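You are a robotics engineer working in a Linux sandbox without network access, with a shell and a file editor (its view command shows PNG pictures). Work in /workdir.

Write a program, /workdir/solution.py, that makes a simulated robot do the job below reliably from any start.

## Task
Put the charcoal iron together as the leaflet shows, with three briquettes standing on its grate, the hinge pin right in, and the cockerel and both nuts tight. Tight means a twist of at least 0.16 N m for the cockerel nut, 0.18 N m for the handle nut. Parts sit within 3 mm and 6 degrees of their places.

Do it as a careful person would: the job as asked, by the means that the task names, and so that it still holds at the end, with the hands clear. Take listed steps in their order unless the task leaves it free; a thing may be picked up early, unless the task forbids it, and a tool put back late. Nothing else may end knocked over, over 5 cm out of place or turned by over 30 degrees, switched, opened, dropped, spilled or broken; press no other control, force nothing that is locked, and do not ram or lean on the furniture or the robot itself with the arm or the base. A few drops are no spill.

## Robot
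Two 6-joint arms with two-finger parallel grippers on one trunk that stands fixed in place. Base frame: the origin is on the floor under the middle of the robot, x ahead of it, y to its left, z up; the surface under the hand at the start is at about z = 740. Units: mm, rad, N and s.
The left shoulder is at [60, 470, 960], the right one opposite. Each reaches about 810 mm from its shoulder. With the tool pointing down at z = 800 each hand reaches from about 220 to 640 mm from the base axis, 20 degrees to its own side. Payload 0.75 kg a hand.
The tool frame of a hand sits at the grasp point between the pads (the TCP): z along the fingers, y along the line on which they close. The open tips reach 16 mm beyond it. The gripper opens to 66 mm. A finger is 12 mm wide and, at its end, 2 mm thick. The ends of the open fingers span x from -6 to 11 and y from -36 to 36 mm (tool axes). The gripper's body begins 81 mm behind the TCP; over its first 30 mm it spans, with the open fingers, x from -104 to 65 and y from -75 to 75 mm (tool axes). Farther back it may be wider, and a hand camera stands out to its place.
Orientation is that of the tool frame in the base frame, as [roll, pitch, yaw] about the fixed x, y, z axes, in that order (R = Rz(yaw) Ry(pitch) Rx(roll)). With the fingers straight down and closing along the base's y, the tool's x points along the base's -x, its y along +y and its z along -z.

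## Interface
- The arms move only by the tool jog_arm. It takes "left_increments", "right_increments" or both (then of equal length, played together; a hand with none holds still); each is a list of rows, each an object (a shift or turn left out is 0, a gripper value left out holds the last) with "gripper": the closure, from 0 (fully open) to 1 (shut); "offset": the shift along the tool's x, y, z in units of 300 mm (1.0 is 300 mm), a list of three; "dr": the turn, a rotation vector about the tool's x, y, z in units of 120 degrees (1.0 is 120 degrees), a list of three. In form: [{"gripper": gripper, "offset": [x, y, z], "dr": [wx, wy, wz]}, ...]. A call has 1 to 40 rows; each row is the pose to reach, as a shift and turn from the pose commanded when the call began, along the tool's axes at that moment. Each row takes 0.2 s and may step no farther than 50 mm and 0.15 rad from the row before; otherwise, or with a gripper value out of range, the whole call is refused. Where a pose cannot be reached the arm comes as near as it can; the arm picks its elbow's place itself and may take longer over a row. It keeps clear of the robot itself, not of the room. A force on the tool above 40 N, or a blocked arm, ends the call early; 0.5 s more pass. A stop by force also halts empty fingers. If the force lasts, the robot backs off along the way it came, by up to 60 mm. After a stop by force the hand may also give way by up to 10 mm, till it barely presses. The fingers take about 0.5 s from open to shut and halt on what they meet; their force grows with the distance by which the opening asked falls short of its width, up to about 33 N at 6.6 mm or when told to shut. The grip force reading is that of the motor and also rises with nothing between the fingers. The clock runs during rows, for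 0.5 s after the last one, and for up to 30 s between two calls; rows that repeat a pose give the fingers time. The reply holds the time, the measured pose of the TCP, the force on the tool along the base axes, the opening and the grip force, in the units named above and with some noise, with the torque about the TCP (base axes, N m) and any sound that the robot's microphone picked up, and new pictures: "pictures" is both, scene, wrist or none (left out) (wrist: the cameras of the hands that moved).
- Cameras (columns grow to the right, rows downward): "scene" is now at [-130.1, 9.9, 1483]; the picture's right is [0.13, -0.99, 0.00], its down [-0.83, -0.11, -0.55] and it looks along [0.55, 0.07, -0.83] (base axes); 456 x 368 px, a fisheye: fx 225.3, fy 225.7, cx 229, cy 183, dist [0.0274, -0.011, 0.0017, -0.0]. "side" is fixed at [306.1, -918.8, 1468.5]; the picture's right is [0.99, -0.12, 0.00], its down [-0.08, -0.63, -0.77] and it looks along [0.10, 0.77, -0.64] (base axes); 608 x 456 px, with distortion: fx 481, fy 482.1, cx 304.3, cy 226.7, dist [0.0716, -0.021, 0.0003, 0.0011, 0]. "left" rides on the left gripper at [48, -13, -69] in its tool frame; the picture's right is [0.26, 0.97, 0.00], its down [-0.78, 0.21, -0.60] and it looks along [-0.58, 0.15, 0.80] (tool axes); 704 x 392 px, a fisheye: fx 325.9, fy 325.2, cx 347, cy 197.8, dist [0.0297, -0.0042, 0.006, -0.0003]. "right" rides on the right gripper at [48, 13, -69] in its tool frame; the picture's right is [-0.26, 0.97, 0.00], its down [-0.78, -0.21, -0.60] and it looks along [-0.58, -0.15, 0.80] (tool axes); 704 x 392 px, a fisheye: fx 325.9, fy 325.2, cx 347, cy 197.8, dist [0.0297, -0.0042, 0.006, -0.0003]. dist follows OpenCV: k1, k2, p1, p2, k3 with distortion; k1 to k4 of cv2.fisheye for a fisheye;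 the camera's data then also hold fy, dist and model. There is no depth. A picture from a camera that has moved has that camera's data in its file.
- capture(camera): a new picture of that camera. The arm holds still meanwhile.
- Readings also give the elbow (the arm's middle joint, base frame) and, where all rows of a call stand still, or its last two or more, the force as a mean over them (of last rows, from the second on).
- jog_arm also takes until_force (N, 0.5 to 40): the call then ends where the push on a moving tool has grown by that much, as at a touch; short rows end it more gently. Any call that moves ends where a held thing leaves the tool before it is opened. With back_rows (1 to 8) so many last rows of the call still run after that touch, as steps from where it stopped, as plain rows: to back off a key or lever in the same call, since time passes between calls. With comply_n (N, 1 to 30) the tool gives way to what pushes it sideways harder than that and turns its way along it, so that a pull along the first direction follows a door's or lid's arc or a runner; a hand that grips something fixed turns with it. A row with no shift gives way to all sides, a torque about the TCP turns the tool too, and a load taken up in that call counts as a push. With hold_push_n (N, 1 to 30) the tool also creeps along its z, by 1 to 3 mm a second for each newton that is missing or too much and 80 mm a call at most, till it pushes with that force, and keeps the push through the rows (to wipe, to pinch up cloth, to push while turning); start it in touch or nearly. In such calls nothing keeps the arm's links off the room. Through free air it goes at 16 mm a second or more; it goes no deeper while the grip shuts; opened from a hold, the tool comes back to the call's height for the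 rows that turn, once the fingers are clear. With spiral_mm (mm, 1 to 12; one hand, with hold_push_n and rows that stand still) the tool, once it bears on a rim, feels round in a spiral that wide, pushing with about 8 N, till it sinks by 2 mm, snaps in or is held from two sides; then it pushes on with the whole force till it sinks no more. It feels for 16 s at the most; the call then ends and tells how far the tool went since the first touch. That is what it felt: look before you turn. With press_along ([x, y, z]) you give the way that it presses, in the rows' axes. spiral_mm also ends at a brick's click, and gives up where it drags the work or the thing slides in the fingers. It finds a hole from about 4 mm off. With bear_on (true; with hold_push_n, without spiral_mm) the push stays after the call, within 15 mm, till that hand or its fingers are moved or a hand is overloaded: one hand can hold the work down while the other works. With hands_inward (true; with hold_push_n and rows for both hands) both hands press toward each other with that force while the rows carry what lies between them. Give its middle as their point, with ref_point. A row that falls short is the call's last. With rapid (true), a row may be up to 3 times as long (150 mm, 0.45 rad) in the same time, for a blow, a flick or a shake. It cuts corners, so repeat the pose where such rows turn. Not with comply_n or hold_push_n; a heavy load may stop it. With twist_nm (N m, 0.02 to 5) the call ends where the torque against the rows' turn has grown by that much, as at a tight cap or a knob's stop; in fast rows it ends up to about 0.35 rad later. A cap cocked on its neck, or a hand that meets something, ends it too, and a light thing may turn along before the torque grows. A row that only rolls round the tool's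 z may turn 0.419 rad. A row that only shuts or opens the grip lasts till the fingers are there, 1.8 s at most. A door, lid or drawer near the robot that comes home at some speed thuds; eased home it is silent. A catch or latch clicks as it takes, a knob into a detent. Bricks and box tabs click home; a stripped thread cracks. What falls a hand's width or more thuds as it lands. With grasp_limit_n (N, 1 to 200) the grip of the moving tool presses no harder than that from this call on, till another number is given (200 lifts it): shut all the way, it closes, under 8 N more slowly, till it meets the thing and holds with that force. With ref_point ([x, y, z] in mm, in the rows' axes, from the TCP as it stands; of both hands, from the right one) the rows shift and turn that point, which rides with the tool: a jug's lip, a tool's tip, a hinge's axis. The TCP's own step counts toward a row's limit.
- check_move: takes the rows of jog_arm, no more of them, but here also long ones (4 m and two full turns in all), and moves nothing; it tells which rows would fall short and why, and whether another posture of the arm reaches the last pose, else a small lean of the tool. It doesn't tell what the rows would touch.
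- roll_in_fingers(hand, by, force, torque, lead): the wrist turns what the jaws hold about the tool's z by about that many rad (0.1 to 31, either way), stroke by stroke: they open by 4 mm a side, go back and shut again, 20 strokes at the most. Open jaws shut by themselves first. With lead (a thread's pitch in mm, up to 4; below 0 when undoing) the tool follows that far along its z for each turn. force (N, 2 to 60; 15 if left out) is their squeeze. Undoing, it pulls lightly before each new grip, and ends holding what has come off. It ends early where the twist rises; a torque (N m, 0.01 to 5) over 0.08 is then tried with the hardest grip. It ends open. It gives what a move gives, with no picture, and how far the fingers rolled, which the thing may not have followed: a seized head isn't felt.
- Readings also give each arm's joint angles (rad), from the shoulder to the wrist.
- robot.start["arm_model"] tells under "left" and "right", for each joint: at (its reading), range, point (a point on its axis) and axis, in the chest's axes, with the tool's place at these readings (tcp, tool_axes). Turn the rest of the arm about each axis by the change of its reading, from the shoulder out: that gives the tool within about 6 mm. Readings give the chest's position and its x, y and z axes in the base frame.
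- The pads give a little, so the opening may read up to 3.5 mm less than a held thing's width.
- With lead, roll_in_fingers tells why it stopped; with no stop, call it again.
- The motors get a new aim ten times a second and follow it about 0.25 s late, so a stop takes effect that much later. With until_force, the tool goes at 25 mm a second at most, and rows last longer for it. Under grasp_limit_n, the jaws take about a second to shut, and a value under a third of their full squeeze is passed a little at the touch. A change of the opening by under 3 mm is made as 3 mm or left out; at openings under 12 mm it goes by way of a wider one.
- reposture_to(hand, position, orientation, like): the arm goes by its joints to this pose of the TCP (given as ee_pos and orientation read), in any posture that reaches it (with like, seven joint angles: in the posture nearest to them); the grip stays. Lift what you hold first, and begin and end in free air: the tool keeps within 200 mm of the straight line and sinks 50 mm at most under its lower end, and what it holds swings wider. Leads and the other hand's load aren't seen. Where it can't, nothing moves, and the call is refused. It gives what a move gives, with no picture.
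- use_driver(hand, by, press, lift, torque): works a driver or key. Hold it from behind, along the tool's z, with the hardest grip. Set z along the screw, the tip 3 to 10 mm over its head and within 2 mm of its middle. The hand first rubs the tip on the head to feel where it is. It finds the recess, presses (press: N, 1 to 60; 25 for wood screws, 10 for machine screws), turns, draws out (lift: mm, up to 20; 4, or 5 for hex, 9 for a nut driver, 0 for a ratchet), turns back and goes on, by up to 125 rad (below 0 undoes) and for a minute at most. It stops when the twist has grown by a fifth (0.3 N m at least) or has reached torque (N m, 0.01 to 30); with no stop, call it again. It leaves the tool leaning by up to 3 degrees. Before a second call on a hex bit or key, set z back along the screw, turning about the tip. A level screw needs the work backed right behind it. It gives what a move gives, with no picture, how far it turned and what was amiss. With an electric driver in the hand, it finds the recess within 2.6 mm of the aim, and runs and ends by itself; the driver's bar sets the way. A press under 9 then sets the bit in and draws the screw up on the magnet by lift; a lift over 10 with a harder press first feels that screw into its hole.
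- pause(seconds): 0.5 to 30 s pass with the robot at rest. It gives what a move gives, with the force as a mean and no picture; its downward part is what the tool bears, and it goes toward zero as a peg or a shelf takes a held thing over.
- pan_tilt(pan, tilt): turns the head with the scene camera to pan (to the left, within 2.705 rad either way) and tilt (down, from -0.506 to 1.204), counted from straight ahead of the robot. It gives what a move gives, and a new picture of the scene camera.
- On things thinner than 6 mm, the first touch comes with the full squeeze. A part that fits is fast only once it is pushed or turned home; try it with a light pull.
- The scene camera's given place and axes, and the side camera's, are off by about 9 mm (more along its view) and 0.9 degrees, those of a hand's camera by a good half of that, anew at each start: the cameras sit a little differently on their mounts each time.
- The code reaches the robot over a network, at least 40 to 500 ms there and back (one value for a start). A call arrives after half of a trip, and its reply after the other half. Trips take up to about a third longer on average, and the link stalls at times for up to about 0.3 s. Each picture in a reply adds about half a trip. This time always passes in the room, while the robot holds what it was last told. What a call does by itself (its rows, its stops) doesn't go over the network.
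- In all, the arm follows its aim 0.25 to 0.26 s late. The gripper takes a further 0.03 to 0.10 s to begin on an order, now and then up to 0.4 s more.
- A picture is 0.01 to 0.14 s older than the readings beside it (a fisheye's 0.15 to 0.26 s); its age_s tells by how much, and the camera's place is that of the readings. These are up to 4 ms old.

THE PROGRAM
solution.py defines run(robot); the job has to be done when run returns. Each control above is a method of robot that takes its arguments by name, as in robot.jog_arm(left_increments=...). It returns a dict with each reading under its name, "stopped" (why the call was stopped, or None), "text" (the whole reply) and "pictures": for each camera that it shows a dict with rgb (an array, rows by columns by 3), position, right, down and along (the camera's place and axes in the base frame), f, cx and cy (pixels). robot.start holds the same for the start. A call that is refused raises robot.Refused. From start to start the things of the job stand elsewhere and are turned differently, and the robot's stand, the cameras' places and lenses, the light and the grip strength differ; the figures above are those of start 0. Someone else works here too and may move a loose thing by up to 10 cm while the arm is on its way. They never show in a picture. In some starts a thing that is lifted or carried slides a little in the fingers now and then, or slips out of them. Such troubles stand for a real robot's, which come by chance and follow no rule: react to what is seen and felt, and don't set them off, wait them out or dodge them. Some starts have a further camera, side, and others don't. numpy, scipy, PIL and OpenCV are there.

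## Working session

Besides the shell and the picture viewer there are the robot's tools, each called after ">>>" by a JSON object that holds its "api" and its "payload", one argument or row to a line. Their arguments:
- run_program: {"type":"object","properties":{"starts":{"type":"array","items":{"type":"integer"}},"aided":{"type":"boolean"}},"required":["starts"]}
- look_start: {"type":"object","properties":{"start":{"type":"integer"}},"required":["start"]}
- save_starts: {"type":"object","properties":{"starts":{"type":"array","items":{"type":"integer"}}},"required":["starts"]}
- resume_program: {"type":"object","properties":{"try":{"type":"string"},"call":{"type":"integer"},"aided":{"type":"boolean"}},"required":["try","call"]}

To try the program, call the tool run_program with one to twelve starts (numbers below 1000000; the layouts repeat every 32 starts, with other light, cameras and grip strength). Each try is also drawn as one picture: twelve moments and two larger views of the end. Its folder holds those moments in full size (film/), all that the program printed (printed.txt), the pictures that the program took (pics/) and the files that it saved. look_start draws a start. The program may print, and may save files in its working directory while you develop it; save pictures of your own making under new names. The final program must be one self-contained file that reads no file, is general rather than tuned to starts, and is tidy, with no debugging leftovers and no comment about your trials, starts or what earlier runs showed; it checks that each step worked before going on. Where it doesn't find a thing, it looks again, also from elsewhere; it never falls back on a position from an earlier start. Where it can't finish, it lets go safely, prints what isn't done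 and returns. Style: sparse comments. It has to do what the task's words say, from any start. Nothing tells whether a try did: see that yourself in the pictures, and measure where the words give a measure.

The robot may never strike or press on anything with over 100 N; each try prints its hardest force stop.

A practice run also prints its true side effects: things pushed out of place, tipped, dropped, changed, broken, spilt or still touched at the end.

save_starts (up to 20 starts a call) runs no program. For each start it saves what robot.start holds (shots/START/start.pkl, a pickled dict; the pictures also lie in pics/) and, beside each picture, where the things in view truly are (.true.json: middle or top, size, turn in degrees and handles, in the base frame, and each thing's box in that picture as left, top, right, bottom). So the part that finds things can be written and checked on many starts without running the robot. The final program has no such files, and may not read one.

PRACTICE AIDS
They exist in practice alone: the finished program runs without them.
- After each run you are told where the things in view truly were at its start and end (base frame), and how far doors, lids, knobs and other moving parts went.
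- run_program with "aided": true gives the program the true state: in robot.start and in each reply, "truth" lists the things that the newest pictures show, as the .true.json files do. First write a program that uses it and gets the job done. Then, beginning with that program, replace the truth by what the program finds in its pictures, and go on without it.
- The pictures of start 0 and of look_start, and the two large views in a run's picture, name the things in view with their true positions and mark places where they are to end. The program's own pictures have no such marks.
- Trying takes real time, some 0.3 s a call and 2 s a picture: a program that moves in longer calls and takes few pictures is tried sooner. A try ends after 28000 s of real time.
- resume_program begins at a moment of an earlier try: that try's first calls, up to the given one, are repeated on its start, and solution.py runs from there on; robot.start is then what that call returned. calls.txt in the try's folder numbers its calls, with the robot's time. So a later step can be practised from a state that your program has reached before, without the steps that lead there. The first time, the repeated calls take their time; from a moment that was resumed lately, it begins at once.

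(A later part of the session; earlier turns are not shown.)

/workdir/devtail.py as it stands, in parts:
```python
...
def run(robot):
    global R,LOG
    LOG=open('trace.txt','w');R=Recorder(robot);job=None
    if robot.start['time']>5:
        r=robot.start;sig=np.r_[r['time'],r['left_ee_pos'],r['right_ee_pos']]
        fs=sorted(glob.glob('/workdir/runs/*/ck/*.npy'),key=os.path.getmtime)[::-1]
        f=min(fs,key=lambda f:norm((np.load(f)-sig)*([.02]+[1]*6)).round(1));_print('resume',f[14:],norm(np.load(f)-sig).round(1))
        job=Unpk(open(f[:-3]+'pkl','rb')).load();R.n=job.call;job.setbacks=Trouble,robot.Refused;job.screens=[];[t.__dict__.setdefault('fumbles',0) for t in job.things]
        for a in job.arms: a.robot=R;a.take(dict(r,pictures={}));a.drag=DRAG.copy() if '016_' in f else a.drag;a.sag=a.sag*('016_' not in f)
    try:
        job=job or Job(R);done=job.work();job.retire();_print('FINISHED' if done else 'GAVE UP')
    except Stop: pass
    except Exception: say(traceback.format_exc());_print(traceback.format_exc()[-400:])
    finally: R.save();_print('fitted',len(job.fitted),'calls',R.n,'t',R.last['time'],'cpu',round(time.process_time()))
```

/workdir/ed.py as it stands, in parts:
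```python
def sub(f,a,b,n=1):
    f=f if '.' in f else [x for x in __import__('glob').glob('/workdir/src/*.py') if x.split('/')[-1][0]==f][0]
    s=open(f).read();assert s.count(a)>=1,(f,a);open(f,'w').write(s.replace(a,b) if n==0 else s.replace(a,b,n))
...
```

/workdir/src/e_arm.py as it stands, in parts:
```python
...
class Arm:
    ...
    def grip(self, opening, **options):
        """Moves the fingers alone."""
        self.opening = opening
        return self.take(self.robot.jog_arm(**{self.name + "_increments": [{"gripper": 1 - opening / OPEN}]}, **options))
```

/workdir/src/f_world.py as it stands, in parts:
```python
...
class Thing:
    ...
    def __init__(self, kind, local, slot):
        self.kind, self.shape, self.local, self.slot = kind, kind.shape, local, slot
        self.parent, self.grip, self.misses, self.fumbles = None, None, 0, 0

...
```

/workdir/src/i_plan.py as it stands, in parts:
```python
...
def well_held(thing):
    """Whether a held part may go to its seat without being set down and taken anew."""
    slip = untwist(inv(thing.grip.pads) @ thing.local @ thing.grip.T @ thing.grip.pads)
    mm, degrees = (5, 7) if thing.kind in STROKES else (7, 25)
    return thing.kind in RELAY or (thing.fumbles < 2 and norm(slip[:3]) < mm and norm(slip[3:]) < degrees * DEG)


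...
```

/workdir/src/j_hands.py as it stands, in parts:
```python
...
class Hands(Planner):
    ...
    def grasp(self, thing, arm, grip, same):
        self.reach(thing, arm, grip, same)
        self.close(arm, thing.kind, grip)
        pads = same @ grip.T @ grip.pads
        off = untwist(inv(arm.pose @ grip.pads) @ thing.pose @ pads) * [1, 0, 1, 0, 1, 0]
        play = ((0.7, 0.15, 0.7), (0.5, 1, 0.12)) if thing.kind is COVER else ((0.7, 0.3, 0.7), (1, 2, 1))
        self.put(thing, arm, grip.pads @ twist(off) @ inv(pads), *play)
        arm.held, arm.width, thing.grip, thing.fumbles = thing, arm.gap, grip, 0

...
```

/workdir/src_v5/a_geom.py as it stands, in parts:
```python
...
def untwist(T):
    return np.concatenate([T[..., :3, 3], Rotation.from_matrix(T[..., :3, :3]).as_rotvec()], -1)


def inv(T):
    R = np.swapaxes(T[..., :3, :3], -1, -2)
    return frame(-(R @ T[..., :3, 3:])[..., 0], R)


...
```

```bash
cd /workdir && cat src/e_arm.py; cat dry.py; cat mk.sh; cat ed.py
```

```text
# The arms. Their six joints are the waist, shoulder, elbow, forearm roll, wrist pitch and wrist roll.

LOW = np.array([-1.9, -1.815, 0.035, -3.054, 0.15, -3.054])
HIGH = np.array([1.9, 1.2217, 3.1067, 3.054, 2.199, 3.054])
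# With these limits the left elbow stays under the shelf on the wall
STOOPED = np.array([-1.9, 0.04, 0.035, -3.054, 0.15, -3.054])
PARKED = np.array([0.1, 0.14, 1.35, 0, 1.95, 0])
UPPER_ARM, CRANK, FOREARM, HAND = np.hypot(300, 59.55), np.arctan2(59.55, 300), 300.0, 199.8
OPEN = 66.0
DOWN = turn(Y, 180)
PAD = shift(3.4, 0, 10)
DRAG = np.array([0.08, 0.2, 0.18, 0.1, 0.13, 0.14]) * DEG


def shoulder(side):
    return np.array([60.0, -470.0 * side, 960.0])


def forward(side, q):
    a = np.moveaxis(np.asarray(q), -1, 0) / DEG
    return (frame(shoulder(side)) @ turn(Z, side * a[0]) @ turn(Y, a[1]) @ shift(59.55, 0, 300) @ turn(Y, a[2] - 90)
            @ shift(FOREARM) @ turn(X, side * a[3]) @ turn(Y, a[4]) @ turn(X, side * a[5]) @ shift(HAND) @ turn(Y, 90))


def span(weight):
    """How far the wrist may go from the shoulder. Farther out, a load makes the joints' friction read as a blow."""
    return UPPER_ARM + FOREARM - 6 - 150 * weight ** 2


def inverse(side, T, weight=0.0):
    """The joints for tool poses, and how far (rad) they are from a limit, negative beyond it."""
    w = T[..., :3, 3] - T[..., :3, 2] * HAND - shoulder(side)
    waist, r = np.arctan2(w[..., 1], w[..., 0]), np.hypot(w[..., 0], w[..., 1])
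    spare = span(weight) - norm(w, axis=-1)
    d = np.clip(norm(w, axis=-1), 30, UPPER_ARM + FOREARM - 3)
    rise = np.arctan2(r, w[..., 2])
    upper = rise - np.arccos((UPPER_ARM ** 2 + d * d - FOREARM ** 2) / (2 * UPPER_ARM * d))
    pitch = np.arctan2(UPPER_ARM * np.cos(upper) - d * np.cos(rise), d * np.sin(rise) - UPPER_ARM * np.sin(upper))
    M = turn(Y, -pitch / DEG) @ turn(Z, -waist / DEG) @ T @ turn(Y, -90)
    q = np.stack([side * waist, upper - CRANK, pitch + np.pi / 2 - upper + CRANK,
                  side * np.arctan2(M[..., 1, 0], -M[..., 2, 0]), np.arccos(np.clip(M[..., 0, 0], -1, 1)),
                  side * np.arctan2(M[..., 0, 1], M[..., 0, 2])], -1)
    return q, np.minimum(np.minimum(q - LOW, HIGH - q).min(-1), spare / 100)


def drawn_in(side, T, weight):
    """Tool poses, shifted level toward the shoulder as far as it takes to keep the arm well bent."""
    w = T[..., :3, 3] - T[..., :3, 2] * HAND - shoulder(side)
    excess = norm(w[..., :2], axis=-1) - np.sqrt(np.maximum((span(weight) - 12) ** 2 - w[..., 2] ** 2, 1))
    return frame(-np.maximum(excess, 0)[..., None] * unit(w * [1, 1, 0])) @ T


def attitude(yaw=0.0, lean=0.0, toward=0.0):
    """A tool that points down, turned by yaw and then leant so that its fingers point toward a heading."""
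    return turn(Z, toward) @ turn(Y, -np.asarray(lean)) @ turn(Z, np.asarray(yaw) - toward) @ DOWN


def eased(n):
    t = np.arange(1, n + 1) / n
    return t - 0.4 * np.sin(2 * np.pi * t) / (2 * np.pi)


class Arm:
    """One arm. Its joints truly stand at the readings plus the offsets, which the filter finds."""

    def __init__(self, robot, name, slot):
        self.robot, self.name, self.side = robot, name, 1 if name == "right" else -1
        self.slot, self.mount_slot = slice(slot, slot + 6), slice(slot + 6, slot + 12)
        self.low = LOW if name == "right" else STOOPED
        self.offsets, self.sense, self.drag = np.zeros(6), np.zeros(6), DRAG.copy()
        self.doubt = np.diag(np.r_[np.zeros(6), 0.3 * DRAG] ** 2)
        self.held, self.width, self.opening, self.halted = None, 0.0, OPEN, False
        self.unlearn()
        self.take(robot.start)
        self.lose_step()
        self.read_at_picture = self.read
        self.mount = inv(self.reading) @ camera_pose(robot.start["pictures"][name])

    def take(self, reply):
        def value(key):
            return np.array(reply[f"{self.name}_{key}"])

        self.reply = reply
        self.reading = frame(value("ee_pos"), Rotation.from_euler("xyz", value("orientation")).as_matrix())
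        self.read = inverse(self.side, self.reading)[0]
        self.gap, self.force = float(value("finger_gap")), value("wrist_force")
        return reply

    @property
    def joints(self):
        return self.read + self.offsets

    @property
    def pose(self):
        return forward(self.side, self.joints)

    @property
    def elbow(self):
        return np.array(self.reply[self.name + "_elbow"])

    @property
    def weight(self):
        return self.held.kind.weight if self.held else 0.0

    @property
    def emptied(self):
        """Whether the fingers have lost what they held."""
        return bool(self.held) and self.gap < min(self.width - 3, 3)

    @property
    def wrist(self):
        """The roll that the tool was last sent to, in degrees."""
        return self.side * self.goal[5] / DEG

    @property
    def goal(self):
        """The joints that the arm was last sent to."""
        return self.target + self.offsets

    def jacobian(self, q):
        return untwist(inv(forward(self.side, q)) @ forward(self.side, q + 1e-5 * np.eye(6))).T / 1e-5

    def solve(self, T, weight=0.0):
        q, slack = inverse(self.side, T, weight)
        return q, np.minimum(slack, np.minimum(q - self.offsets - self.low, HIGH - q + self.offsets).min(-1))

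    def lags(self, q):
        """How far the soft joints come to rest from their aims: by weight and, either way, by friction."""
        reach = norm((carry(forward(self.side, q), -110 * Z) - shoulder(self.side))[..., :2], axis=-1)
        elbow = UPPER_ARM * np.sin(q[..., 1] + CRANK)
        own = np.stack([reach + 0.8 * elbow, reach - elbow], -1) @ np.eye(6)[1:3] * DEG / 600
        load = np.stack([reach, reach - elbow], -1) @ np.eye(6)[1:3] * self.weight * DEG / 400
        return self.sag + own + load, self.drag + abs(own + 0.3 * load) * [0, 0.5, 0.25, 0, 0, 0]

    def play(self, path, opening=None, rest=0, pictures="none", **options):
        """Runs through a path of joints, aiming past them by their lag, and lets the arm rest for some rows."""
        aims, place, targets = [self.aim], self.read, np.asarray(path) - self.offsets
        self.sense = np.zeros(6)
        for self.target, sag, drag in zip(targets, *self.lags(targets)):
            moving = abs(self.target - place) > 0.04 * DEG
            self.sense = np.where(moving, np.sign(self.target - place), self.sense)
            place = np.where(moving, self.target, place)
            aim = np.where(self.sense != 0, self.target - sag + self.sense * drag, aims[-1])
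            aim = np.clip(aim, LOW - 0.05 * np.eye(6)[4], HIGH)
            move = untwist(inv(forward(self.side, aims[-1])) @ forward(self.side, aim))
            aims += list(np.linspace(aims[-1], aim, int(max(norm(move[:3]) / 46, norm(move[3:]) / 0.112)) + 2)[1:])
        while len(aims) > 1:
            T, self.aim, aims = forward(self.side, aims[:23]), aims[:23][-1], aims[22:]
            last = len(aims) < 2
            self.send(inv(T[0]) @ T[1:], opening, rest * last, pictures=pictures if last else "none", **options)
            if self.halted:
                break

    def send(self, moves, opening=None, rest=0, **options):
        rows = [{"offset": (s[:3] / 300).tolist(), "dr": (s[3:] / (120 * DEG)).tolist()} for s in untwist(moves)]
        rows += rows[-1:] * rest
        if opening is not None:
            self.opening = opening
            rows = [dict(row, gripper=1 - opening / OPEN) for row in rows]
        reply = self.take(self.robot.jog_arm(**{self.name + "_increments": rows}, **options))
        self.halted = bool(reply["stopped"]) or "out of reach" in reply["text"]
        if self.halted or {"hold_push_n", "comply_n"} & set(options):
            self.lose_step()
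        return reply

    def lose_step(self):
        """A call that ends early or gives way leaves the commanded pose known only roughly."""
        self.target, self.aim, self.in_step = self.read, self.read - self.lags(self.read)[0], False

    def regain_step(self):
        if self.in_step:
            return
        self.aim = np.clip(self.read - self.lags(self.read)[0], LOW + 0.02, HIGH - 0.02)
        T = forward(self.side, self.aim)
        self.take(self.robot.reposture_to(
            hand=self.name, position=T[:3, 3].tolist(), like=np.insert(self.aim, 2, 0).tolist(),
            orientation=Rotation.from_matrix(T[:3, :3]).as_euler("xyz").tolist()))
        self.target, self.in_step = self.read, True

    def unlearn(self):
        """The sag changes with the posture and the load."""
        self.sag = np.zeros(6)
        self.doubt[:6] = self.doubt[:, :6] = 0
        self.doubt[:6, :6] = np.diag((np.array([0.1, 0.3, 0.35, 0.2, 0.3, 0.2]) * DEG) ** 2)

    def between(self, a, b, step, straight=False):
        """Joints on the way from a to b, near enough to one another to be rows."""
        T = forward(self.side, a + np.outer(np.linspace(0, 1, 11), b - a))
        moves = untwist(inv(T[:-1]) @ T[1:])
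        t = eased(int(14 * max(norm(moves[:, :3], axis=1).max() / step, norm(moves[:, 3:], axis=1).max() / 0.105)) + 1)
        if straight and abs(b - a).max() < 1:
            return inverse(self.side, blend(T[0], T[-1], t))[0]
        return a + np.outer(t, b - a)

    def glide(self, T, step=12, opening=None, rest=2, **options):
        """Moves the tool in a straight line."""
        start = forward(self.side, self.goal)
        move = untwist(inv(start) @ T)
        n = int(max(norm(move[:3]) / step, norm(move[3:]) / 0.08)) + 1
        self.play(self.solve(blend(start, T, np.arange(1, n + 1) / n))[0], opening, rest, **options)

    def roll(self, degrees, pace=23, rest=2, **options):
        """Turns the last joint alone, by so many degrees a row."""
        n = int(abs(degrees) / pace) + 1
        change = self.side * degrees * DEG * np.eye(6)[5]
        self.aim, self.target = self.aim + change, self.target + change
        self.send(turn(Z, degrees * np.arange(1, n + 1) / n), rest=rest, **options)

    def miss(self, point=PAD):
        """How far a point of the tool is from where it was sent, in the robot's axes."""
        return (forward(self.side, self.goal) @ point - self.pose @ point)[:3, 3]

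    def tune(self):
        """Learns the joints' sag and drag from where the last move, a free one, has ended."""
        moved = self.sense != 0
        J = self.jacobian(self.joints)
        back = np.linalg.inv(J)
        noise = back @ spread(0.3, 0.08) @ back.T + np.eye(6) * (0.04 * DEG) ** 2
        H = np.c_[np.eye(6), -np.diag(self.sense)][moved]
        self.doubt[:6, :6] += 0.3 * noise + np.diag((np.array([0, 0.03, 0.03, 0, 0, 0]) * DEG) ** 2)
        gain = np.linalg.solve(H @ self.doubt @ H.T + noise[moved][:, moved], H @ self.doubt).T
        change = gain @ (self.read - self.target)[moved]
        self.sag, self.drag = self.sag + change[:6], np.maximum(self.drag + change[6:], 0)
        self.doubt -= gain @ H @ self.doubt
        self.sense = np.zeros(6)

    def grip(self, opening, **options):
        """Moves the fingers alone."""
        self.opening = opening
        return self.take(self.robot.jog_arm(**{self.name + "_increments": [{"gripper": 1 - opening / OPEN}]}, **options))
# dry run of the planning with perfect sensing: python3 dry.py layouts [seed]
exec(open('/workdir/lib.py').read())
rng=np.random.default_rng(int(sys.argv[2]) if len(sys.argv)>2 else 0)
def elbow(side,T):
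    a=inverse(side,T)[0]/DEG;return carry(frame(shoulder(side))@turn(Z,side*a[0])@turn(Y,a[1]),[59.55,0,300])
class Fake:
    class Refused(Exception): pass
    def __init__(s,start): s.start=start;s.T={h:rpose(start,h) for h in('left','right')};s.gap={'left':66,'right':66};s.t=0;s.n=0;s.pics=0
    def reply(s):
        r=dict(stopped=None,text='',pictures={},time=s.t);s.n+=1
        for h,T in s.T.items(): r.update({h+'_ee_pos':T[:3,3],h+'_orientation':Rotation.from_matrix(T[:3,:3]).as_euler('xyz'),h+'_finger_gap':s.gap[h],h+'_wrist_force':[0,0,0],h+'_elbow':elbow(1 if h=='right' else -1,T),h+'_ft_torque':[0,0,0]})
        return r
    def jog_arm(s,pictures='none',**k):
        h='left' if 'left_increments' in k else 'right';rows=k[h+'_increments'];assert len(rows)<=40
        M=twist(np.array([np.r_[np.array(r.get('offset',[0,0,0]))*300,np.array(r.get('dr',[0,0,0]))*120*DEG] for r in rows]))
        d=untwist(inv(np.concatenate([[np.eye(4)],M[:-1]]))@M)
        roll=abs(d[:,:5]).max()<1e-6
        if norm(d[:,:3],axis=1).max()>50 or norm(d[:,3:],axis=1).max()>(.419 if roll else .15): raise s.Refused('row too long')
        T=s.T[h]@M;sl=inverse(1 if h=='right' else -1,T)[1]
        if sl.min()<-.03 and s.n>3: print('   LIMIT',h,sl.min().round(2),STEPS[len(w.fitted)].kind.name)
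        s.T[h]=T[-1];s.t+=.2*len(rows)+.8;s.pics+=pictures!='none'
        if 'gripper' in rows[-1]: s.gap[h]=66*(1-rows[-1]['gripper'])
        return s.reply()
    def reposture_to(s,hand,position,orientation,like):
        s.T[hand]=frame(position,Rotation.from_euler('xyz',orientation).as_matrix());return s.reply()
Arm.lags=lambda s,q:(0*np.asarray(q),0*np.asarray(q))
Arm.tune=lambda s:None
class Quit(Exception): pass
class Dry(Job):
    def recover(s):
        super().recover();s.nt=getattr(s,'nt',0)+1
        if s.nt>2: raise Quit
    def first_survey(s): s.come_in()
    def look(s,arm,*a,**k): return True
    def sight(s,fit,only=True): return 1
    def close(s,arm,kind,grip): arm.grip(0);arm.gap=arm.robot.gap[arm.name]=grip.width
    def bear(s,arm,aim,*a): s.glide(arm,aim,4);return 0
    def start_thread(s,fit): s.glide(fit.arm,fit.aim(4));s.screw(fit,2*WIND)
    def tighten(s,fit): s.attach(fit);fit.tight=True;fit.arm.grip(30);s.rise(fit.arm,40)
    def gauge(s,*a): return 0
    def match(s,*a,**k): pass
    def snap(s,arm):
        v=copy.copy(VIEWS[arm.name]);v.arm=arm;return v
    def spot(s,view,t):
        if t.parent in s.arms: CNT['watch']+=1;T=view.arm.pose;WL.append((t.kind.name[:3],round(s.visible(view,T,t)),round(s.room(view.arm,T[None],OPEN)[0])))
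        return True
    def lose(s,t): assert t.parent is None;LOG.append('lost')
    def rake(s,t):
        a=s.arms[1];super().rake(t);LOG.append('RAKE');i=unit((shoulder(1)-t.centre)*[1,1,0]);d=wrap(2*(heading(i)-heading(t.pose[:,0])))/2
        t.local=frame(t.centre+20*i)@turn(Z,np.sign(d)*min(abs(d),35))@frame(-t.centre)@t.local
    def drag(s,body,move):
        super().drag(body,move);body.local=body.local@frame(FOOTING)@shift(*rng.normal(0,4,2))@turn(Z,rng.normal(0,3))@frame(-FOOTING)
        if s.lidded() is None: pass
def TRACE(w,what,*a):
    if what=='plan': LOG.append(f"{a[0].kind.name[:5]}:"+(' '.join(f"{l.arm.name[0]}{angle((l.pose@l.grip.T)[:3,2],-Z):.0f}" for l in a[1]) if a[1] else 'NONE'))
    if what=='dragged': LOG.append('D%d,%d,%d'%(*carry(a[0].pose,FOOTING)[:2],heading(a[0].pose[:,0])));CNT['drag']+=1
    if what=='bear': pass
_sd=Hands.set_down
def sd(s,thing,link): CNT['put '+thing.kind.name]+=1;_sd(s,thing,link)
Hands.set_down=sd
def build(st):
    start=pickle.load(open(f'/workdir/shots/{st}/start.pkl','rb'));w=Dry(Fake(start));w.gone=WL;WL.clear()
    for a in w.arms: VIEWS[a.name]=w.open_view(a)
    K={v:k for k in KINDS for n,v in TN.items() if k.name==n};K.update({'parts board':BOARD,'shield rest':STAND})
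    tr={}
    for f in glob.glob(f'/workdir/shots/{st}/pics/*.true.json'):
        j=json.load(open(f));j=j if isinstance(j,list) else j.get('things',j)
    for x in TR[st]:
        k=K.get(x['name'])
        if k is None: continue
        c=np.array(x['centre']);yaw=x['yaw'];lying=x['tilt']>45
        if k is PIN:
            R=turn(Z,yaw+90)@turn(Y,90);w.add(BOARD,shift(*c[:2],TABLE)@turn(Z,yaw+90)@shift(-41,70),0,0)
        elif k is SHUTTER: R=turn(Z,yaw+180)
        elif k is COCKEREL: R=turn(Z,yaw+177)@turn(X,rng.choice([-1,1])*x['tilt'])
        elif lying: R=turn(Z,yaw)@turn(X,90)
        else: R=turn(Z,yaw+30*(k is BRIQUETTE))
        if k is SHIELD: w.add(STAND,shift(*c[:2],TABLE)@turn(Z,yaw),0,0)
        P=carry(R,k.shape.corners);mid=(P.min(0)+P.max(0))/2 if k is COCKEREL and lying else carry(R,k.shape.centre)
        T=frame(np.r_[c[:2]-mid[:2],(x['foot_top_z'][0] if k is not COCKEREL else 740+8*(c[2]>755 and lying) if lying else x['foot_top_z'][0])-P[:,2].min()])@R
        w.add(k,T,0,0)
    for k in [k for f in FAMILIES for k in f]:
        while len(w.all(k))<k.count:
            free=[t for t in w.all(BOARD)];pass
            t=w.add(k,shift(500,-400,TABLE),0,0);sp=w.spots(t)[0];t.local=sp[rng.choice(np.flatnonzero((sp[:,1,3]<-400)&(sp[:,0,3]>450)))]
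    P=np.concatenate([carry(t.pose,t.shape.corners) for t in w.things]);front=min(P[:,0].min()-10,290);left=min(max(P[:,1].max()+15,545,w.all(COVER)[0].centre[1]+300),755);w.arms[0].low=LOW if left>630 else STOOPED;right=min(left-1285,P[:,1].min()-15)
    x,y,_=GRID.transpose(2,0,1);w.inland=np.uint8(np.clip(np.min([x-front,y-right,left-y],0),0,255));w.bounds=np.array([(0,right-20,TABLE),(900,left+20,2000)])
    far=max(carry(t.pose,t.shape.corners)[:,0].max() for t in w.things if abs(t.centre[1])<230)
    w.add(LEAFLET,shift(max(far+25,690),0,TABLE),0,0)
    return w
_p=print
def print(*a,**k):
    if a[0]=='Trying again:': LOG.append('!!'+str(a[1]))
    else: _p(*a,**k)
VIEWS={};WL=[];FRONT={};PINYAW=SHYAW=0
if __name__=='__main__':
  for st in map(int,sys.argv[1].split(',')):
    LOG=[];CNT=Counter();t0=time.time();w=build(st)
    r=w.arms[0].robot
    try: ok=w.work()
    except Quit: ok=False
    if not ok:
        w.setbacks=None
        for a in w.arms: a.robot=None
        w.pending=None;w.failures=Counter();dump(w,f'dw/{st}.pkl')
    print(st,'OK' if ok else f'FAIL at {len(w.fitted)}',f'sim{r.t:.0f} calls{r.n} cpu{time.time()-t0:.0f}',dict(CNT),w.gone or '',flush=True)
    if not ok or len(sys.argv)>3: print('   ',' | '.join(LOG))
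#!/bin/bash
cd /workdir; cat src/*.py devtail.py > solution.py; echo "STOP_AT,STOP_HELD=${1:-99},${2:-0}" >> solution.py; python3 -c "
exec(open('solution.py').read())" && echo built
def sub(f,a,b,n=1):
    f=f if '.' in f else [x for x in __import__('glob').glob('/workdir/src/*.py') if x.split('/')[-1][0]==f][0]
    s=open(f).read();assert s.count(a)>=1,(f,a);open(f,'w').write(s.replace(a,b) if n==0 else s.replace(a,b,n))
def cut(f,a,b,new):
    f=f if '.' in f else [x for x in __import__('glob').glob('/workdir/src/*.py') if x.split('/')[-1][0]==f][0]
    s=open(f).read();i=s.index(a);j=s.index(b,i+1) if b else len(s);open(f,'w').write(s[:i]+new+s[j:])
```

```bash
cd /workdir && cat src/a_geom.py src/b_shape.py src/c_parts.py
```

```text
"""Assembles the charcoal iron with two arms, guided by the cameras on the hands.

The parts' edges are fitted in the pictures, and one Kalman filter follows the parts' poses together with
the errors of the arms' joints and camera mounts. Lengths are in mm, poses are 4 x 4 matrices.
"""
import copy
from collections import Counter
from contextlib import suppress
from functools import lru_cache
from itertools import islice
from types import SimpleNamespace

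import cv2
import numpy as np
from scipy.ndimage import minimum_filter, uniform_filter
from scipy.spatial import ConvexHull
from scipy.spatial.transform import Rotation

DEG = np.pi / 180
X, Y, Z = np.eye(3)
TABLE = 740.0
norm = np.linalg.norm


class Trouble(Exception):
    """A step did not work."""


# Geometry

def unit(v):
    return v / (norm(v, axis=-1, keepdims=True) + 1e-12)


def frame(p=(0, 0, 0), R=None):
    T = np.zeros(np.shape(p)[:-1] + (4, 4)) + np.eye(4)
    T[..., :3, 3] = p
    if R is not None:
        T[..., :3, :3] = R
    return T


def shift(x=0.0, y=0.0, z=0.0):
    return frame(np.stack(np.broadcast_arrays(x, y, z), -1))


def skew(v):
    return np.array([[0, -v[2], v[1]], [v[2], 0, -v[0]], [-v[1], v[0], 0]])


def turn(axis, degrees):
    a = np.asarray(degrees)[..., None, None] * DEG
    K = skew(axis)
    return frame(np.zeros(a.shape[:-2] + (3,)), np.eye(3) + np.sin(a) * K + (1 - np.cos(a)) * (K @ K))


def twist(v):
    return frame(v[..., :3], Rotation.from_rotvec(v[..., 3:]).as_matrix())


def untwist(T):
    return np.concatenate([T[..., :3, 3], Rotation.from_matrix(T[..., :3, :3]).as_rotvec()], -1)


def inv(T):
    R = np.swapaxes(T[..., :3, :3], -1, -2)
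    return frame(-(R @ T[..., :3, 3:])[..., 0], R)


def carry(T, P):
    P = np.asarray(P)
    return P @ np.swapaxes(T[..., :3, :3], -1, -2) + (T[..., None, :3, 3] if P.ndim > 1 else T[..., :3, 3])


def adjoint(T):
    R = T[:3, :3]
    return np.block([[R, skew(T[:3, 3]) @ R], [np.zeros((3, 3)), R]])


def heading(v):
    return np.arctan2(v[..., 1], v[..., 0]) / DEG


def wrap(degrees):
    return (degrees + 180) % 360 - 180


def angle(a, b):
    return np.arccos(np.clip((unit(a) * unit(b)).sum(-1), -1, 1)) / DEG


def blend(A, B, t):
    return A @ twist(untwist(inv(A) @ B) * np.asarray(t)[..., None])


def spread(mm, degrees):
    return np.diag(np.r_[np.broadcast_to(mm, 3), np.broadcast_to(degrees, 3) * DEG] ** 2)


def mesh(*ranges):
    return [a.ravel() for a in np.meshgrid(*ranges, indexing="ij")]


# Shapes

class Piece:
    """A stack of outlines (counter-clockwise about the stacking direction) joined by facets."""

    def __init__(self, rings, tone, solid=True, drawn=True):
        r = np.array(rings, float)
        nxt = np.roll(r, -1, 1)
        side = unit(np.cross(nxt[1:] - r[:-1], r[1:] - nxt[:-1]))
        cap = unit(np.cross(r - r[:, :1], nxt - r[:, :1]).sum(1))
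        faces = np.concatenate([np.broadcast_to(-cap[0], side[:1].shape), side,
                                np.broadcast_to(cap[-1], side[:1].shape)])
        around = np.stack([r, nxt, faces[:-1], faces[1:]], 2).reshape(-1, 4, 3)
        along = np.stack([r[:-1], r[1:], np.roll(side, 1, 1), side], 2).reshape(-1, 4, 3)
        self.edges = np.concatenate([around, along])
        if callable(drawn):
            self.edges = self.edges[drawn(self.edges[:, :2].mean(1))]
        elif not drawn:
            self.edges = self.edges[:0]
        self.sharp = (self.edges[:, 2] * self.edges[:, 3]).sum(1) < 0.78
        self.points = r.reshape(-1, 3) if solid else None
        self.tone = tone

    def moved(self, T):
        self.edges = np.concatenate([carry(T, self.edges[:, :2]), self.edges[:, 2:] @ T[:3, :3].T], 1)
        if self.points is not None:
            self.points = carry(T, self.points)
        return self


def prism(outline, z0, z1, tone, **options):
    return Piece([[(x, y, z) for x, y in outline] for z in (z0, z1)], tone, **options)


def box(xs, ys, zs, tone, **options):
    (a, b), (c, d) = sorted(xs), sorted(ys)
    return prism([(a, c), (b, c), (b, d), (a, d)], *zs, tone, **options)


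def circle(radius, n=20, x=0.0, y=0.0):
    a = np.arange(n) * 2 * np.pi / n
    return np.c_[x + radius * np.cos(a), y + radius * np.sin(a)]


def lathe(profile, tone, n=20, x=0.0, y=0.0, **options):
    return Piece([np.c_[circle(r, n, x, y), np.full(n, z)] for r, z in profile], tone, **options)


def mark(outline, z, tone, closed=True):
    """A line on a face that looks along +z, such as a hole's rim."""
    piece = prism(outline, z - 1, z, tone, solid=False)
    n = len(outline)
    piece.edges = piece.edges[n:2 * n - (not closed)]
    piece.edges[:, 2] = Z
    piece.sharp = np.ones(len(piece.edges), bool)
    return piece


class Shape:
    def __init__(self, pieces):
        self.pieces = pieces
        self.edges = np.concatenate([p.edges for p in pieces])
        self.sharp = np.concatenate([p.sharp for p in pieces])
        self.tone = np.concatenate([np.full(len(p.edges), p.tone) for p in pieces])
        self.hulls = [ConvexHull(p.points) for p in pieces if p.points is not None]
        planes = [np.unique(h.equations.round(4), axis=0) for h in self.hulls]
        self.planes = np.concatenate(planes).astype(np.float32)
        self.first = np.cumsum([0] + [len(p) for p in planes[:-1]])
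        self.corners = np.concatenate([h.points[h.vertices] for h in self.hulls])
        self.centre = (self.corners.min(0) + self.corners.max(0)) / 2
        self.half = np.ptp(self.corners, axis=0) / 2
        self.radius = norm(self.corners - self.centre, axis=1).max()

    @lru_cache(None)
    def skin(self, pitch):
        """Points all over the surface, about pitch apart."""
        points = [self.corners]
        for hull in self.hulls:
            for a, b, c in hull.points[hull.simplices]:
                n = int(1.5 * max(norm(b - a), norm(c - b), norm(a - c)) / pitch) + 1
                i, j = np.tril_indices(n + 1)
                points.append(a + np.outer(i / n, b - a) + np.outer(j / n, c - b))
        points = np.concatenate(points)
        points = points[self.depth(points) > -0.5]
        points = points[np.argsort(-norm(points - self.centre, axis=1))]
        return points[np.unique(np.round(points / pitch), axis=0, return_index=True)[1]]

    def depth(self, P):
        """Roughly the distance of points from the shape, negative inside."""
        d = np.float32(P) @ self.planes[:, :3].T + self.planes[:, 3]
        return np.maximum.reduceat(d, self.first, axis=1).min(1)

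    def distance(self, P):
        """The least distance of each set of points from the shape, a lower bound where it is large."""
        d = (abs(P - self.centre) - self.half).max(-1)
        near = d < 24
        if near.any():
            d[near] = np.maximum(d[near], self.depth(P[near]))
        return d.min(-1)

    def hides(self, eye, P, grow=-0.25, reach=1.0):
        """Whether the shape lies between the eye and each point."""
        ray = P - eye
        t = np.clip(ray @ (self.centre - eye) / (ray * ray).sum(1), 0, reach)
        near = norm(eye + ray * t[:, None] - self.centre, axis=1) < self.radius + max(grow, 0)
        out = np.zeros(len(P), bool)
        if near.any():
            rate = np.float32(ray[near]) @ self.planes[:, :3].T
            rate[rate == 0] = 1e-9
            t = np.float32(grow - self.planes[:, :3] @ eye - self.planes[:, 3]) / rate
            enter = np.maximum.reduceat(np.where(rate < 0, t, 0), self.first, axis=1)
            leave = np.minimum.reduceat(np.where(rate > 0, t, reach), self.first, axis=1)
            out[near] = (np.maximum(enter, 0) < np.minimum(leave, reach)).any(1)
        return out

    def seen_edges(self, eye, pitch):
        """Points on the edges that show from the eye, about pitch (rad) apart."""
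        a, b, n1, n2 = self.edges.transpose(1, 0, 2)
        sight = eye - (a + b) / 2
        f1, f2 = (n1 * sight).sum(1) > 0, (n2 * sight).sum(1) > 0
        use = np.flatnonzero((f1 != f2) | (self.sharp & f1))
        seen = norm(np.cross(b - a, unit(sight)), axis=1) / norm(sight, axis=1)
        ends = np.cumsum(seen[use]) / pitch
        at = np.arange(0.5, ends[-1], 1.0) if len(use) else np.zeros(0)
        k = np.searchsorted(ends, at)
        e = use[k]
        t = 1 - (ends[k] - at) * pitch / seen[e]
        P = a[e] + (b - a)[e] * t[:, None]
        out = unit(np.cross((b - a)[e], P - eye))
        out *= np.where((out * (n1 + n2)[e]).sum(1) < 0, -1, 1)[:, None]
        keep = ~self.hides(eye, P)
        beyond = P + out * norm(P - eye, axis=1)[:, None] * 0.005
        rim = (f1 != f2)[e] & ~self.hides(eye, beyond, 0, 9)
        return SimpleNamespace(P=P[keep], out=out[keep], rim=rim[keep], tone=self.tone[e][keep])


# The parts. The iron's frame has its origin under the rear wall, x toward the nose and z up.

IRON, STEEL, BRASS, RED, WOOD, BARE, BORE = range(7)
STATIONS = np.array([0, 24.8, 63.7, 104.2, 134.7, 164.7, 195.3, 220])
WIDTHS = np.array([43.8, 49.8, 53.7, 52.8, 47.7, 36.7, 19.3, 1.3])
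SOLE, FLOOR, RIM, WALL, DECK, LID = 7.8, 11.8, 78.2, 4.0, 166.7, 2.8
BAYS = np.array([29.7, 77.6, 125.4])
HINGE_X, HINGE_Z, LUG = -12.9, 86.5, 41.7
FRONT_STUD, FRONT_TOP = 189.0, 92.4
STUDS, STUD_TOP = (30.0, 140.0), 102.3
SHORT, LONG = 20.0, 38.0
BIRD = np.array([
    (3.2, 14.8), (4.4, 20.4), (16.2, 29.6), (14.6, 37.2), (18.9, 36.2), (14.9, 44.9), (19.6, 43.0), (17.2, 49.0),
    (11.1, 51.2), (5.6, 45.5), (3.6, 36.7), (-1.4, 33.6), (-7.0, 37.5), (-9.1, 44.1), (-10.0, 52.9), (-15.2, 53.8),
    (-19.1, 51.8), (-18.4, 48.0), (-22.4, 45.6), (-17.7, 44.1), (-17.6, 40.9), (-15.7, 39.1), (-15.8, 30.5),
    (-12.3, 23.3), (-5.7, 18.9), (-4.7, 13.9)])
BOTH = (-1, 1)


def half_width(x):
    return np.interp(x, STATIONS, WIDTHS)


def mirrored(x, w):
    return np.r_[np.c_[x, -np.array(w)], np.c_[x, w][::-1]]


def wall_piece(a, b, side, z, **options):
    u, v = half_width([a, b])
    outline = np.array([(a, u - WALL), (b, v - WALL), (b, v), (a, u)]) * [1, side]
    return prism(outline[::side], z, RIM, IRON, **options)


def body_shape():
    def top(middle):
        return middle[:, 2] > RIM - 1

    outline = mirrored(STATIONS, WIDTHS)
    nose = np.r_[DECK, STATIONS[6:]]
    pieces = [prism(outline, SOLE, RIM - 5, IRON, solid=False, drawn=lambda middle: middle[:, 2] < RIM - 12),
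              prism(outline, 0, SOLE, STEEL, drawn=False),
              prism(mirrored(nose, half_width(nose)), SOLE, RIM, IRON, drawn=top),
              box((0, WALL), (-WIDTHS[0], WIDTHS[0]), (SOLE, RIM), IRON, drawn=top),
              lathe([(2.8, RIM), (2.8, FRONT_TOP)], STEEL, 12, FRONT_STUD),
              box((-7.2, 0), (-17, 17), (9.5, 16.5), IRON),
              mark(circle(11, 16, 34.5), 0, IRON).moved(turn(Y, -90))]
    notches = 21 + 20.96 * np.arange(7)
    for s in BOTH:
        pieces += [box((-21.6, 0), (s * 34.2, s * LUG), (65, 95), IRON),
                   box((-7.2, 0), (s * 17, s * 26), (9.5, 46.4), IRON)]
        pieces += [mark(circle(3.65, 12, HINGE_X, s * HINGE_Z), y, IRON).moved(turn(X, 90 * s)) for y in (-34.2, LUG)]
        pieces += [wall_piece(a, b, s, SOLE, drawn=False) for a, b in zip(STATIONS, np.r_[STATIONS[1:5], DECK])]
        pieces += [wall_piece(a, b, s, RIM - 5, solid=False, drawn=top)
                   for a, b in zip(np.r_[WALL, notches + 6], np.r_[notches - 6, DECK])]
    return Shape(pieces)


def lid_shape():
    return Shape([prism(mirrored(STATIONS, WIDTHS), 0, LID, IRON),
                  box((-21, 0), (-32.8, 32.8), (0, 15.5), IRON),
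                  box((65.8, 107.7), (-8.9, 8.9), (LID, 16.5), IRON, drawn=False),
                  mark(circle(4.4, 12, FRONT_STUD + 0.3), LID, IRON),
                  *(lathe([(2.8, LID), (2.8, STUD_TOP)], STEEL, 12, x) for x in STUDS),
                  *(mark(circle(3.5, 12, -13.1, s * 7.8), 32.8, IRON).moved(turn(X, 90 * s)) for s in BOTH)])


def grate_shape():
    outline = mirrored([0.7, 19.1, 58.4, 99, 129.7, 160], [39, 44.1, 48.2, 47.3, 42.1, 29.6])
    slots = np.add.outer(BAYS, [-11.9, 0, 11.9]).ravel()
    return Shape([prism(outline, 5.9, 9.5, IRON), prism(outline * [0.9, 0.8] + [8, 0], 0, 5.9, IRON, drawn=False),
                  *(box((x - 1.8, x + 1.8), (-12.6, 12.6), (9.5, top), IRON)
                    for x, top in ((5.2, 15.3), (53.4, 56), (101.7, 56), (149.9, 15.3))),
                  *(box((3.5, 151.5), (s * 22.1, s * 23.8), (9.5, 13.3), IRON) for s in BOTH),
                  *(mark(mirrored([x - 2.6, x + 2.6], [19.3, 19.3]), 9.5, IRON) for x in slots)])


def briquette_shape():
    return Shape([lathe([(19, 0), (19, 44)], IRON, 6), mark(circle(4.5, 12), 44, IRON)])


def shutter_shape():
    return Shape([prism(mirrored([0, 2.6, 46], [18.2, 20.8, 20.8]), 0, 2.6, BRASS),
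                  box((34.3, 45.6), (-8.8, 8.8), (2.6, 12.5), BRASS)])


def pin_shape():
    return Shape([lathe([(6, 0), (8, 2), (8, 16)], BRASS), lathe([(2.45, 16), (2.45, 99), (1.2, 104)], STEEL, 12)])


def cockerel_shape():
    lobes = [0, 1, 24, 25], [1, 2, 11, 22, 23, 24], [2, 3, 5, 7, 8, 9, 10, 11], [11, 12, 13, 21, 22], \
        [13, 14, 15, 16, 17, 19, 21]
    bird = [prism(BIRD, -3.5, 3.5, BRASS, solid=False)] + [prism(BIRD[i], -3.5, 3.5, BRASS, drawn=False) for i in lobes]
    return Shape([*(piece.moved(turn(X, 90)) for piece in bird),
                  lathe([(12.5, 0), (12.5, 4.4), (10.8, 9.5), (6.8, 14.9)], BRASS),
                  mark(circle(4), 0, BRASS).moved(turn(X, 180))])


def sleeve_shape(length):
    return Shape([lathe([(8.1, 0), (8.1, length)], STEEL), mark(circle(3.45), length, STEEL),
                  mark(circle(3.45), 0, STEEL).moved(turn(X, 180))])


def shield_shape():
    a = np.linspace(0, np.pi / 2, 6)
    corner = np.c_[55.7 + 18.3 * np.cos(a), 8.7 + 18.3 * np.sin(a)]
    half = np.r_[corner, corner[::-1] * [-1, 1]]
    return Shape([prism(np.r_[half, -half], 0, 2, BRASS), *(mark(circle(3.6, 12, s * 55), 2, BRASS) for s in BOTH)])


def handle_shape():
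    grip = lathe([(11.6 - 2.2 * u * u, 39.5 * u) for u in np.linspace(-1, 1, 7)], RED)
    return Shape([grip.moved(shift(z=11.5) @ turn(Y, 90)),
                  *(box((s * 39.5, s * 72), (-11.5, 11.5), (0, 23), RED) for s in BOTH),
                  *(mark(circle(4.4, 12, s * 55.4), 23, RED) for s in BOTH)])


def nut_shape():
    return Shape([lathe([(7.7, 0), (7.7, 5.8)], BRASS), lathe([(12.95, 5.8), (12.95, 13.4), (11.95, 14.8)], BRASS),
                  mark(circle(3), 14.8, BRASS)])


def board_shape():
    return Shape([box((-80, 80), (-125, 125), (0, 8), WOOD), box((15.5, 73.5), (10.2, 30.2), (8, 23.7), WOOD),
                  box((65.8, 76.6), (-79, -61.2), (8, 16.1), WOOD),
                  *(lathe([(2.7, 8), (2.7, 17.3)], WOOD, 8, -55, y) for y in range(-100, 101, 50))])


def stand_shape():
    return Shape([box((-50, 50), (-35, 35), (0, 6), WOOD), *(box((s * 26, s * 34), (-35, 35), (6, 18), WOOD) for s in BOTH)])


def leaflet_shape():
    side = [(0, 0), (200, 0), (129, 265), (122, 268), (-3, 3)]
    return Shape([prism(side, -207, 207, STEEL, drawn=False).moved(turn(X, 90))])


@lru_cache(None)
def finger_shape(gap):
    side = np.array([(8.4, 16), (19.7, -39.5), (26.8, -46.7), (28.8, -52.9), (28.4, -59.6), (26.8, -65.4),
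                     (24, -81), (-26, -81), (-20.6, -39.5), (-1.5, 16)])
    inner = gap / 2 + 0.09 * (16 - side[:, 1])
    outer = gap / 2 + np.where(side[:, 1] > 0, 1.9, 25.3 + 0.32 * (-39.5 - side[:, 1]))
    pieces = []
    for s in BOTH:
        rings = np.array([np.c_[side[:, 0], s * y, side[:, 1]] for y in (inner, outer)])[::s]
        pieces += [Piece(rings, IRON, solid=False, drawn=lambda middle: middle[:, 2] > -64),
                   Piece(rings[:, [0, 1, 8, 9]], IRON, drawn=False), Piece(rings[:, 1:9], IRON, drawn=False)]
    return Shape(pieces)


@lru_cache(None)
def palm_shape(side):
    bracket = prism([(-106, -150), (-26, -160), (-26, -81), (-50, -81), (-106, -92)], -24, 24, IRON).moved(turn(X, 90))
    return Shape([box((-26, 26), (-76, 76), (-125, -81), IRON), box((-35, 35), (-35, 35), (-215, -125), IRON), bracket,
                  box((36, 64), (0, side * 26), (-92, -60), IRON)])


def hand_shape(gap, side, elbow):
    """A hand with its forearm, which leads to the elbow."""
    wrist = np.array([0, 0, -200.0])
    along = unit(elbow - wrist)
    across = unit(np.cross(along, Y))
    forearm = lathe([(45, -45), (45, 300)], IRON, 8).moved(frame(wrist, np.c_[across, np.cross(along, across), along]))
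    return Shape([*finger_shape(gap).pieces, *palm_shape(side).pieces, forearm])


PLATFORM = Shape([box((-400, 182), (-640, 640), (TABLE, 835), IRON),
                  *(lathe([(80, 835), (80, 1000)], IRON, 12, 60, s * 470) for s in BOTH)])
```

```bash
cd /workdir && export OMP_NUM_THREADS=1 && python3 - <<'E'
from ed import *
sub('i','slip = untwist(inv(thing.grip.pads) @ thing.local @ thing.grip.T @ thing.grip.pads)','slip = untwist(inv(thing.grip.pads) @ thing.local @ thing.pads)')
sub('j','arm.held, arm.width, thing.grip, thing.fumbles = thing, arm.gap, grip, 0','arm.held, arm.width, thing.grip, thing.pads, thing.fumbles = thing, arm.gap, grip, pads, 0')
sub('f','self.parent, self.grip, self.misses, self.fumbles = None, None, 0, 0','self.parent, self.grip, self.pads, self.misses, self.fumbles = None, None, None, 0, 0')
sub('devtail.py',"[t.__dict__.setdefault('fumbles',0) for t in job.things]","[(t.__dict__.setdefault('fumbles',0),t.__dict__.setdefault('pads',t.grip and inv(t.local)@t.grip.pads)) for t in job.things]")
E
cat lib.py | head -60; (python3 dry.py 8,18,0,1 1 | cut -c1-400) & (python3 dry.py 27,4,23,9 1 | cut -c1-400); wait
```

```text
import pickle,json,glob,time,os,sys
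from plot import plot,grid
for f in sorted(glob.glob('/workdir/src/*.py')): exec(compile(open(f).read(),f,'exec'))
def TRACE(*a): pass
np.set_printoptions(linewidth=200,suppress=True,precision=2)
TR=pickle.load(open('/workdir/truth0.pkl','rb'))
def gam(im,g=.6): return (255*(im/255.)**g).astype(np.uint8)
def pack(ims,path='/workdir/v/a.png',W=1900):
    rows=[[]];w=0
    for i in ims:
        if w+i.shape[1]>W and rows[-1]: rows.append([]);w=0
        rows[-1].append(i);w+=i.shape[1]
    R=[np.hstack([cv2.copyMakeBorder(i,0,max(j.shape[0] for j in r)-i.shape[0],0,0,0) for i in r]) for r in rows]
    W=max(r.shape[1] for r in R)
    cv2.imwrite(path,np.vstack([cv2.copyMakeBorder(r,0,0,0,W-r.shape[1],0) for r in R]))
def rpose(r,h): return frame(r[h+'_ee_pos'],Rotation.from_euler('xyz',r[h+'_orientation']).as_matrix())
TN={'body':'charcoal iron body','lid':'iron lid','grate':'fire grate','briquette':'charcoal briquette','shutter':'air shutter','hinge pin':'hinge pin','cockerel':'cockerel nut','short sleeve':'short sleeve','long sleeve':'long sleeve','shield':'heat shield','handle':'wooden handle','nut':'handle nut'}
def draw(w,v,z=1.,things=None,g=.7):
    im=cv2.resize(gam(v.rgb,g)[...,::-1],None,fx=z,fy=z,interpolation=cv2.INTER_CUBIC);b=inv(w.camera(v))
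    im=(im*(.6+.4/255*cv2.resize(v.free,im.shape[1::-1]))[...,None]).astype(np.uint8)
    for t in things or w.things:
        T=b@t.pose;e=(v.whole if t.parent is v.arm else v).edges_of(t.shape,T,[(o.shape,b@o.pose) for o in w.things if o is not t],pitch=3);uv=v.project(carry(T,e.P))
        for (x,y),r in zip((uv+.5)*z-.5,e.rim): cv2.circle(im,(int(x*16),int(y*16)),10,((0,0,255) if r else (0,255,0)) if t in v.seen else (255,0,0),-1,16,4)
    return im[::-1,::-1].copy()
def report(w,st):
    out=[];A=[];B=[]
    near=lambda t:min((np.array(x['centre']) for x in TR[st%32] if x['name']==TN.get(t.kind.name)),key=lambda c:norm(c-t.centre))
    ts=[t for t in w.things if t.kind.name in TN]
    D=np.array([t.centre-near(t) for t in ts]);C=np.array([np.r_[t.centre[:2]-[450,0],300] for t in ts])/300;ok=norm(D,axis=1)<18
    M=np.linalg.lstsq(C[ok],D[ok],rcond=None)[0];R=D-C@M
    for k in [k for f in FAMILIES for k in f]:
        if len(w.all(k))<k.count: out.append(f'MISSING {k.name}')
        for t in w.all(k):
            if t in ts:
                d=R[ts.index(t)]
                out.append(f"{k.name[:3]}{100*getattr(t,'rating',0):.0f}"+(f' {np.round(d,0)}' if norm(d)>2.5 and not(k is NUT and norm(d)>30) else ''))
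    return ' '.join(out)+f' off {M[2].round()}'
def load_log(run):
    L=pickle.load(open(f'/workdir/runs/{run}/log.pkl','rb'))
    fs={k:sorted(glob.glob(f'/workdir/runs/{run}/pics/*_{k}.png')) for k in('left','right','scene','side')}
    for l in L:
        for k,p in l['reply']['pictures'].items(): p['file']=fs[k].pop(0) if fs[k] else None
    return L
def with_rgb(l):
    r=dict(l['reply']);r['pictures']={k:dict(p,rgb=cv2.imread(p['file'])[...,::-1].copy()) for k,p in r['pictures'].items()};return r
def survey_log(run,n=14):
    L=load_log(run);w=Planner(SimpleNamespace(start=L[0]['reply']));V=[]
    for l in L[1:]:
        for k in l['reply']['pictures']:
            if k in('left','right') and len(V)<n:
                a=w.arms[k=='right'];a.take(with_rgb(l));V.append(w.open_view(a))
    return w,V

class Pk(pickle.Pickler):
    def persistent_id(s,o):
        if isinstance(o,Kind): return 'K',o.name
        if isinstance(o,Shape):
            return next(('S',k.name) for k in KINDS if k.shape is o)
        if isinstance(o,View) or type(o).__name__=='Recorder': return 'N',''
        if isinstance(o,Grip) and id(o) in GRIPID: return 'G',GRIPID[id(o)]
27 OK sim1401 calls582 cpu55 {'put handle': 1, 'put short sleeve': 1, 'put shutter': 1, 'drag': 4, 'put briquette': 1, 'watch': 3, 'put long sleeve': 2, 'put cockerel': 2, 'put nut': 2} [('lid', 560, 42), ('hin', 192, 37), ('coc', 152, 44)]
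4 OK sim1245 calls530 cpu76 {'put short sleeve': 2, 'put handle': 1, 'put lid': 1, 'drag': 6, 'put briquette': 1, 'watch': 3, 'put cockerel': 1} [('lid', 472, 37), ('hin', 200, 39), ('coc', 144, 37)]
23 OK sim1288 calls541 cpu57 {'put briquette': 2, 'put lid': 1, 'put handle': 1, 'drag': 4, 'watch': 2, 'put short sleeve': 1, 'put cockerel': 2, 'put nut': 1} [('lid', 480, 40), ('coc', 208, 40)]
9 OK sim1449 calls603 cpu75 {'put lid': 1, 'drag': 7, 'put shutter': 2, 'put briquette': 1, 'watch': 3, 'put short sleeve': 1, 'put handle': 1, 'put long sleeve': 2, 'put cockerel': 1} [('lid', 704, 60), ('hin', 136, 47), ('coc', 168, 54)]
8 OK sim1420 calls598 cpu63 {'put shutter': 2, 'put handle': 1, 'drag': 4, 'put briquette': 1, 'watch': 3, 'put short sleeve': 3, 'put long sleeve': 1, 'put cockerel': 2, 'put nut': 1} [('lid', 696, 63), ('hin', 160, 38), ('coc', 176, 44)]
18 OK sim1276 calls535 cpu53 {'put lid': 1, 'put handle': 2, 'drag': 5, 'put briquette': 2, 'watch': 3, 'put cockerel': 2} [('lid', 480, 38), ('hin', 200, 42), ('coc', 144, 52)]
   LIMIT right -0.03 hinge pin
0 OK sim1327 calls567 cpu87 {'put grate': 1, 'put lid': 1, 'put short sleeve': 2, 'drag': 5, 'put shutter': 1, 'put briquette': 1, 'put handle': 1, 'watch': 2, 'put cockerel': 2} [('hin', 200, 41), ('coc', 152, 40)]
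1 OK sim1318 calls550 cpu62 {'put handle': 2, 'put lid': 1, 'drag': 4, 'put shutter': 1, 'put briquette': 1, 'watch': 3, 'put long sleeve': 1, 'put cockerel': 2} [('lid', 472, 36), ('hin', 200, 42), ('coc', 152, 43)]
```

```bash
cd /workdir && export OMP_NUM_THREADS=1 && ./mk.sh 99 0 && rm -rf src_v6 && cp -r src src_v6 && (nohup nice -n 19 python3 dry.py 2,3,5,6,7,10,11,12,13,14,15,16,17,19,20,21,22,24,25,26,28,29,30,31 2 > dry_all.txt 2>&1 &)
```

```text
built
```

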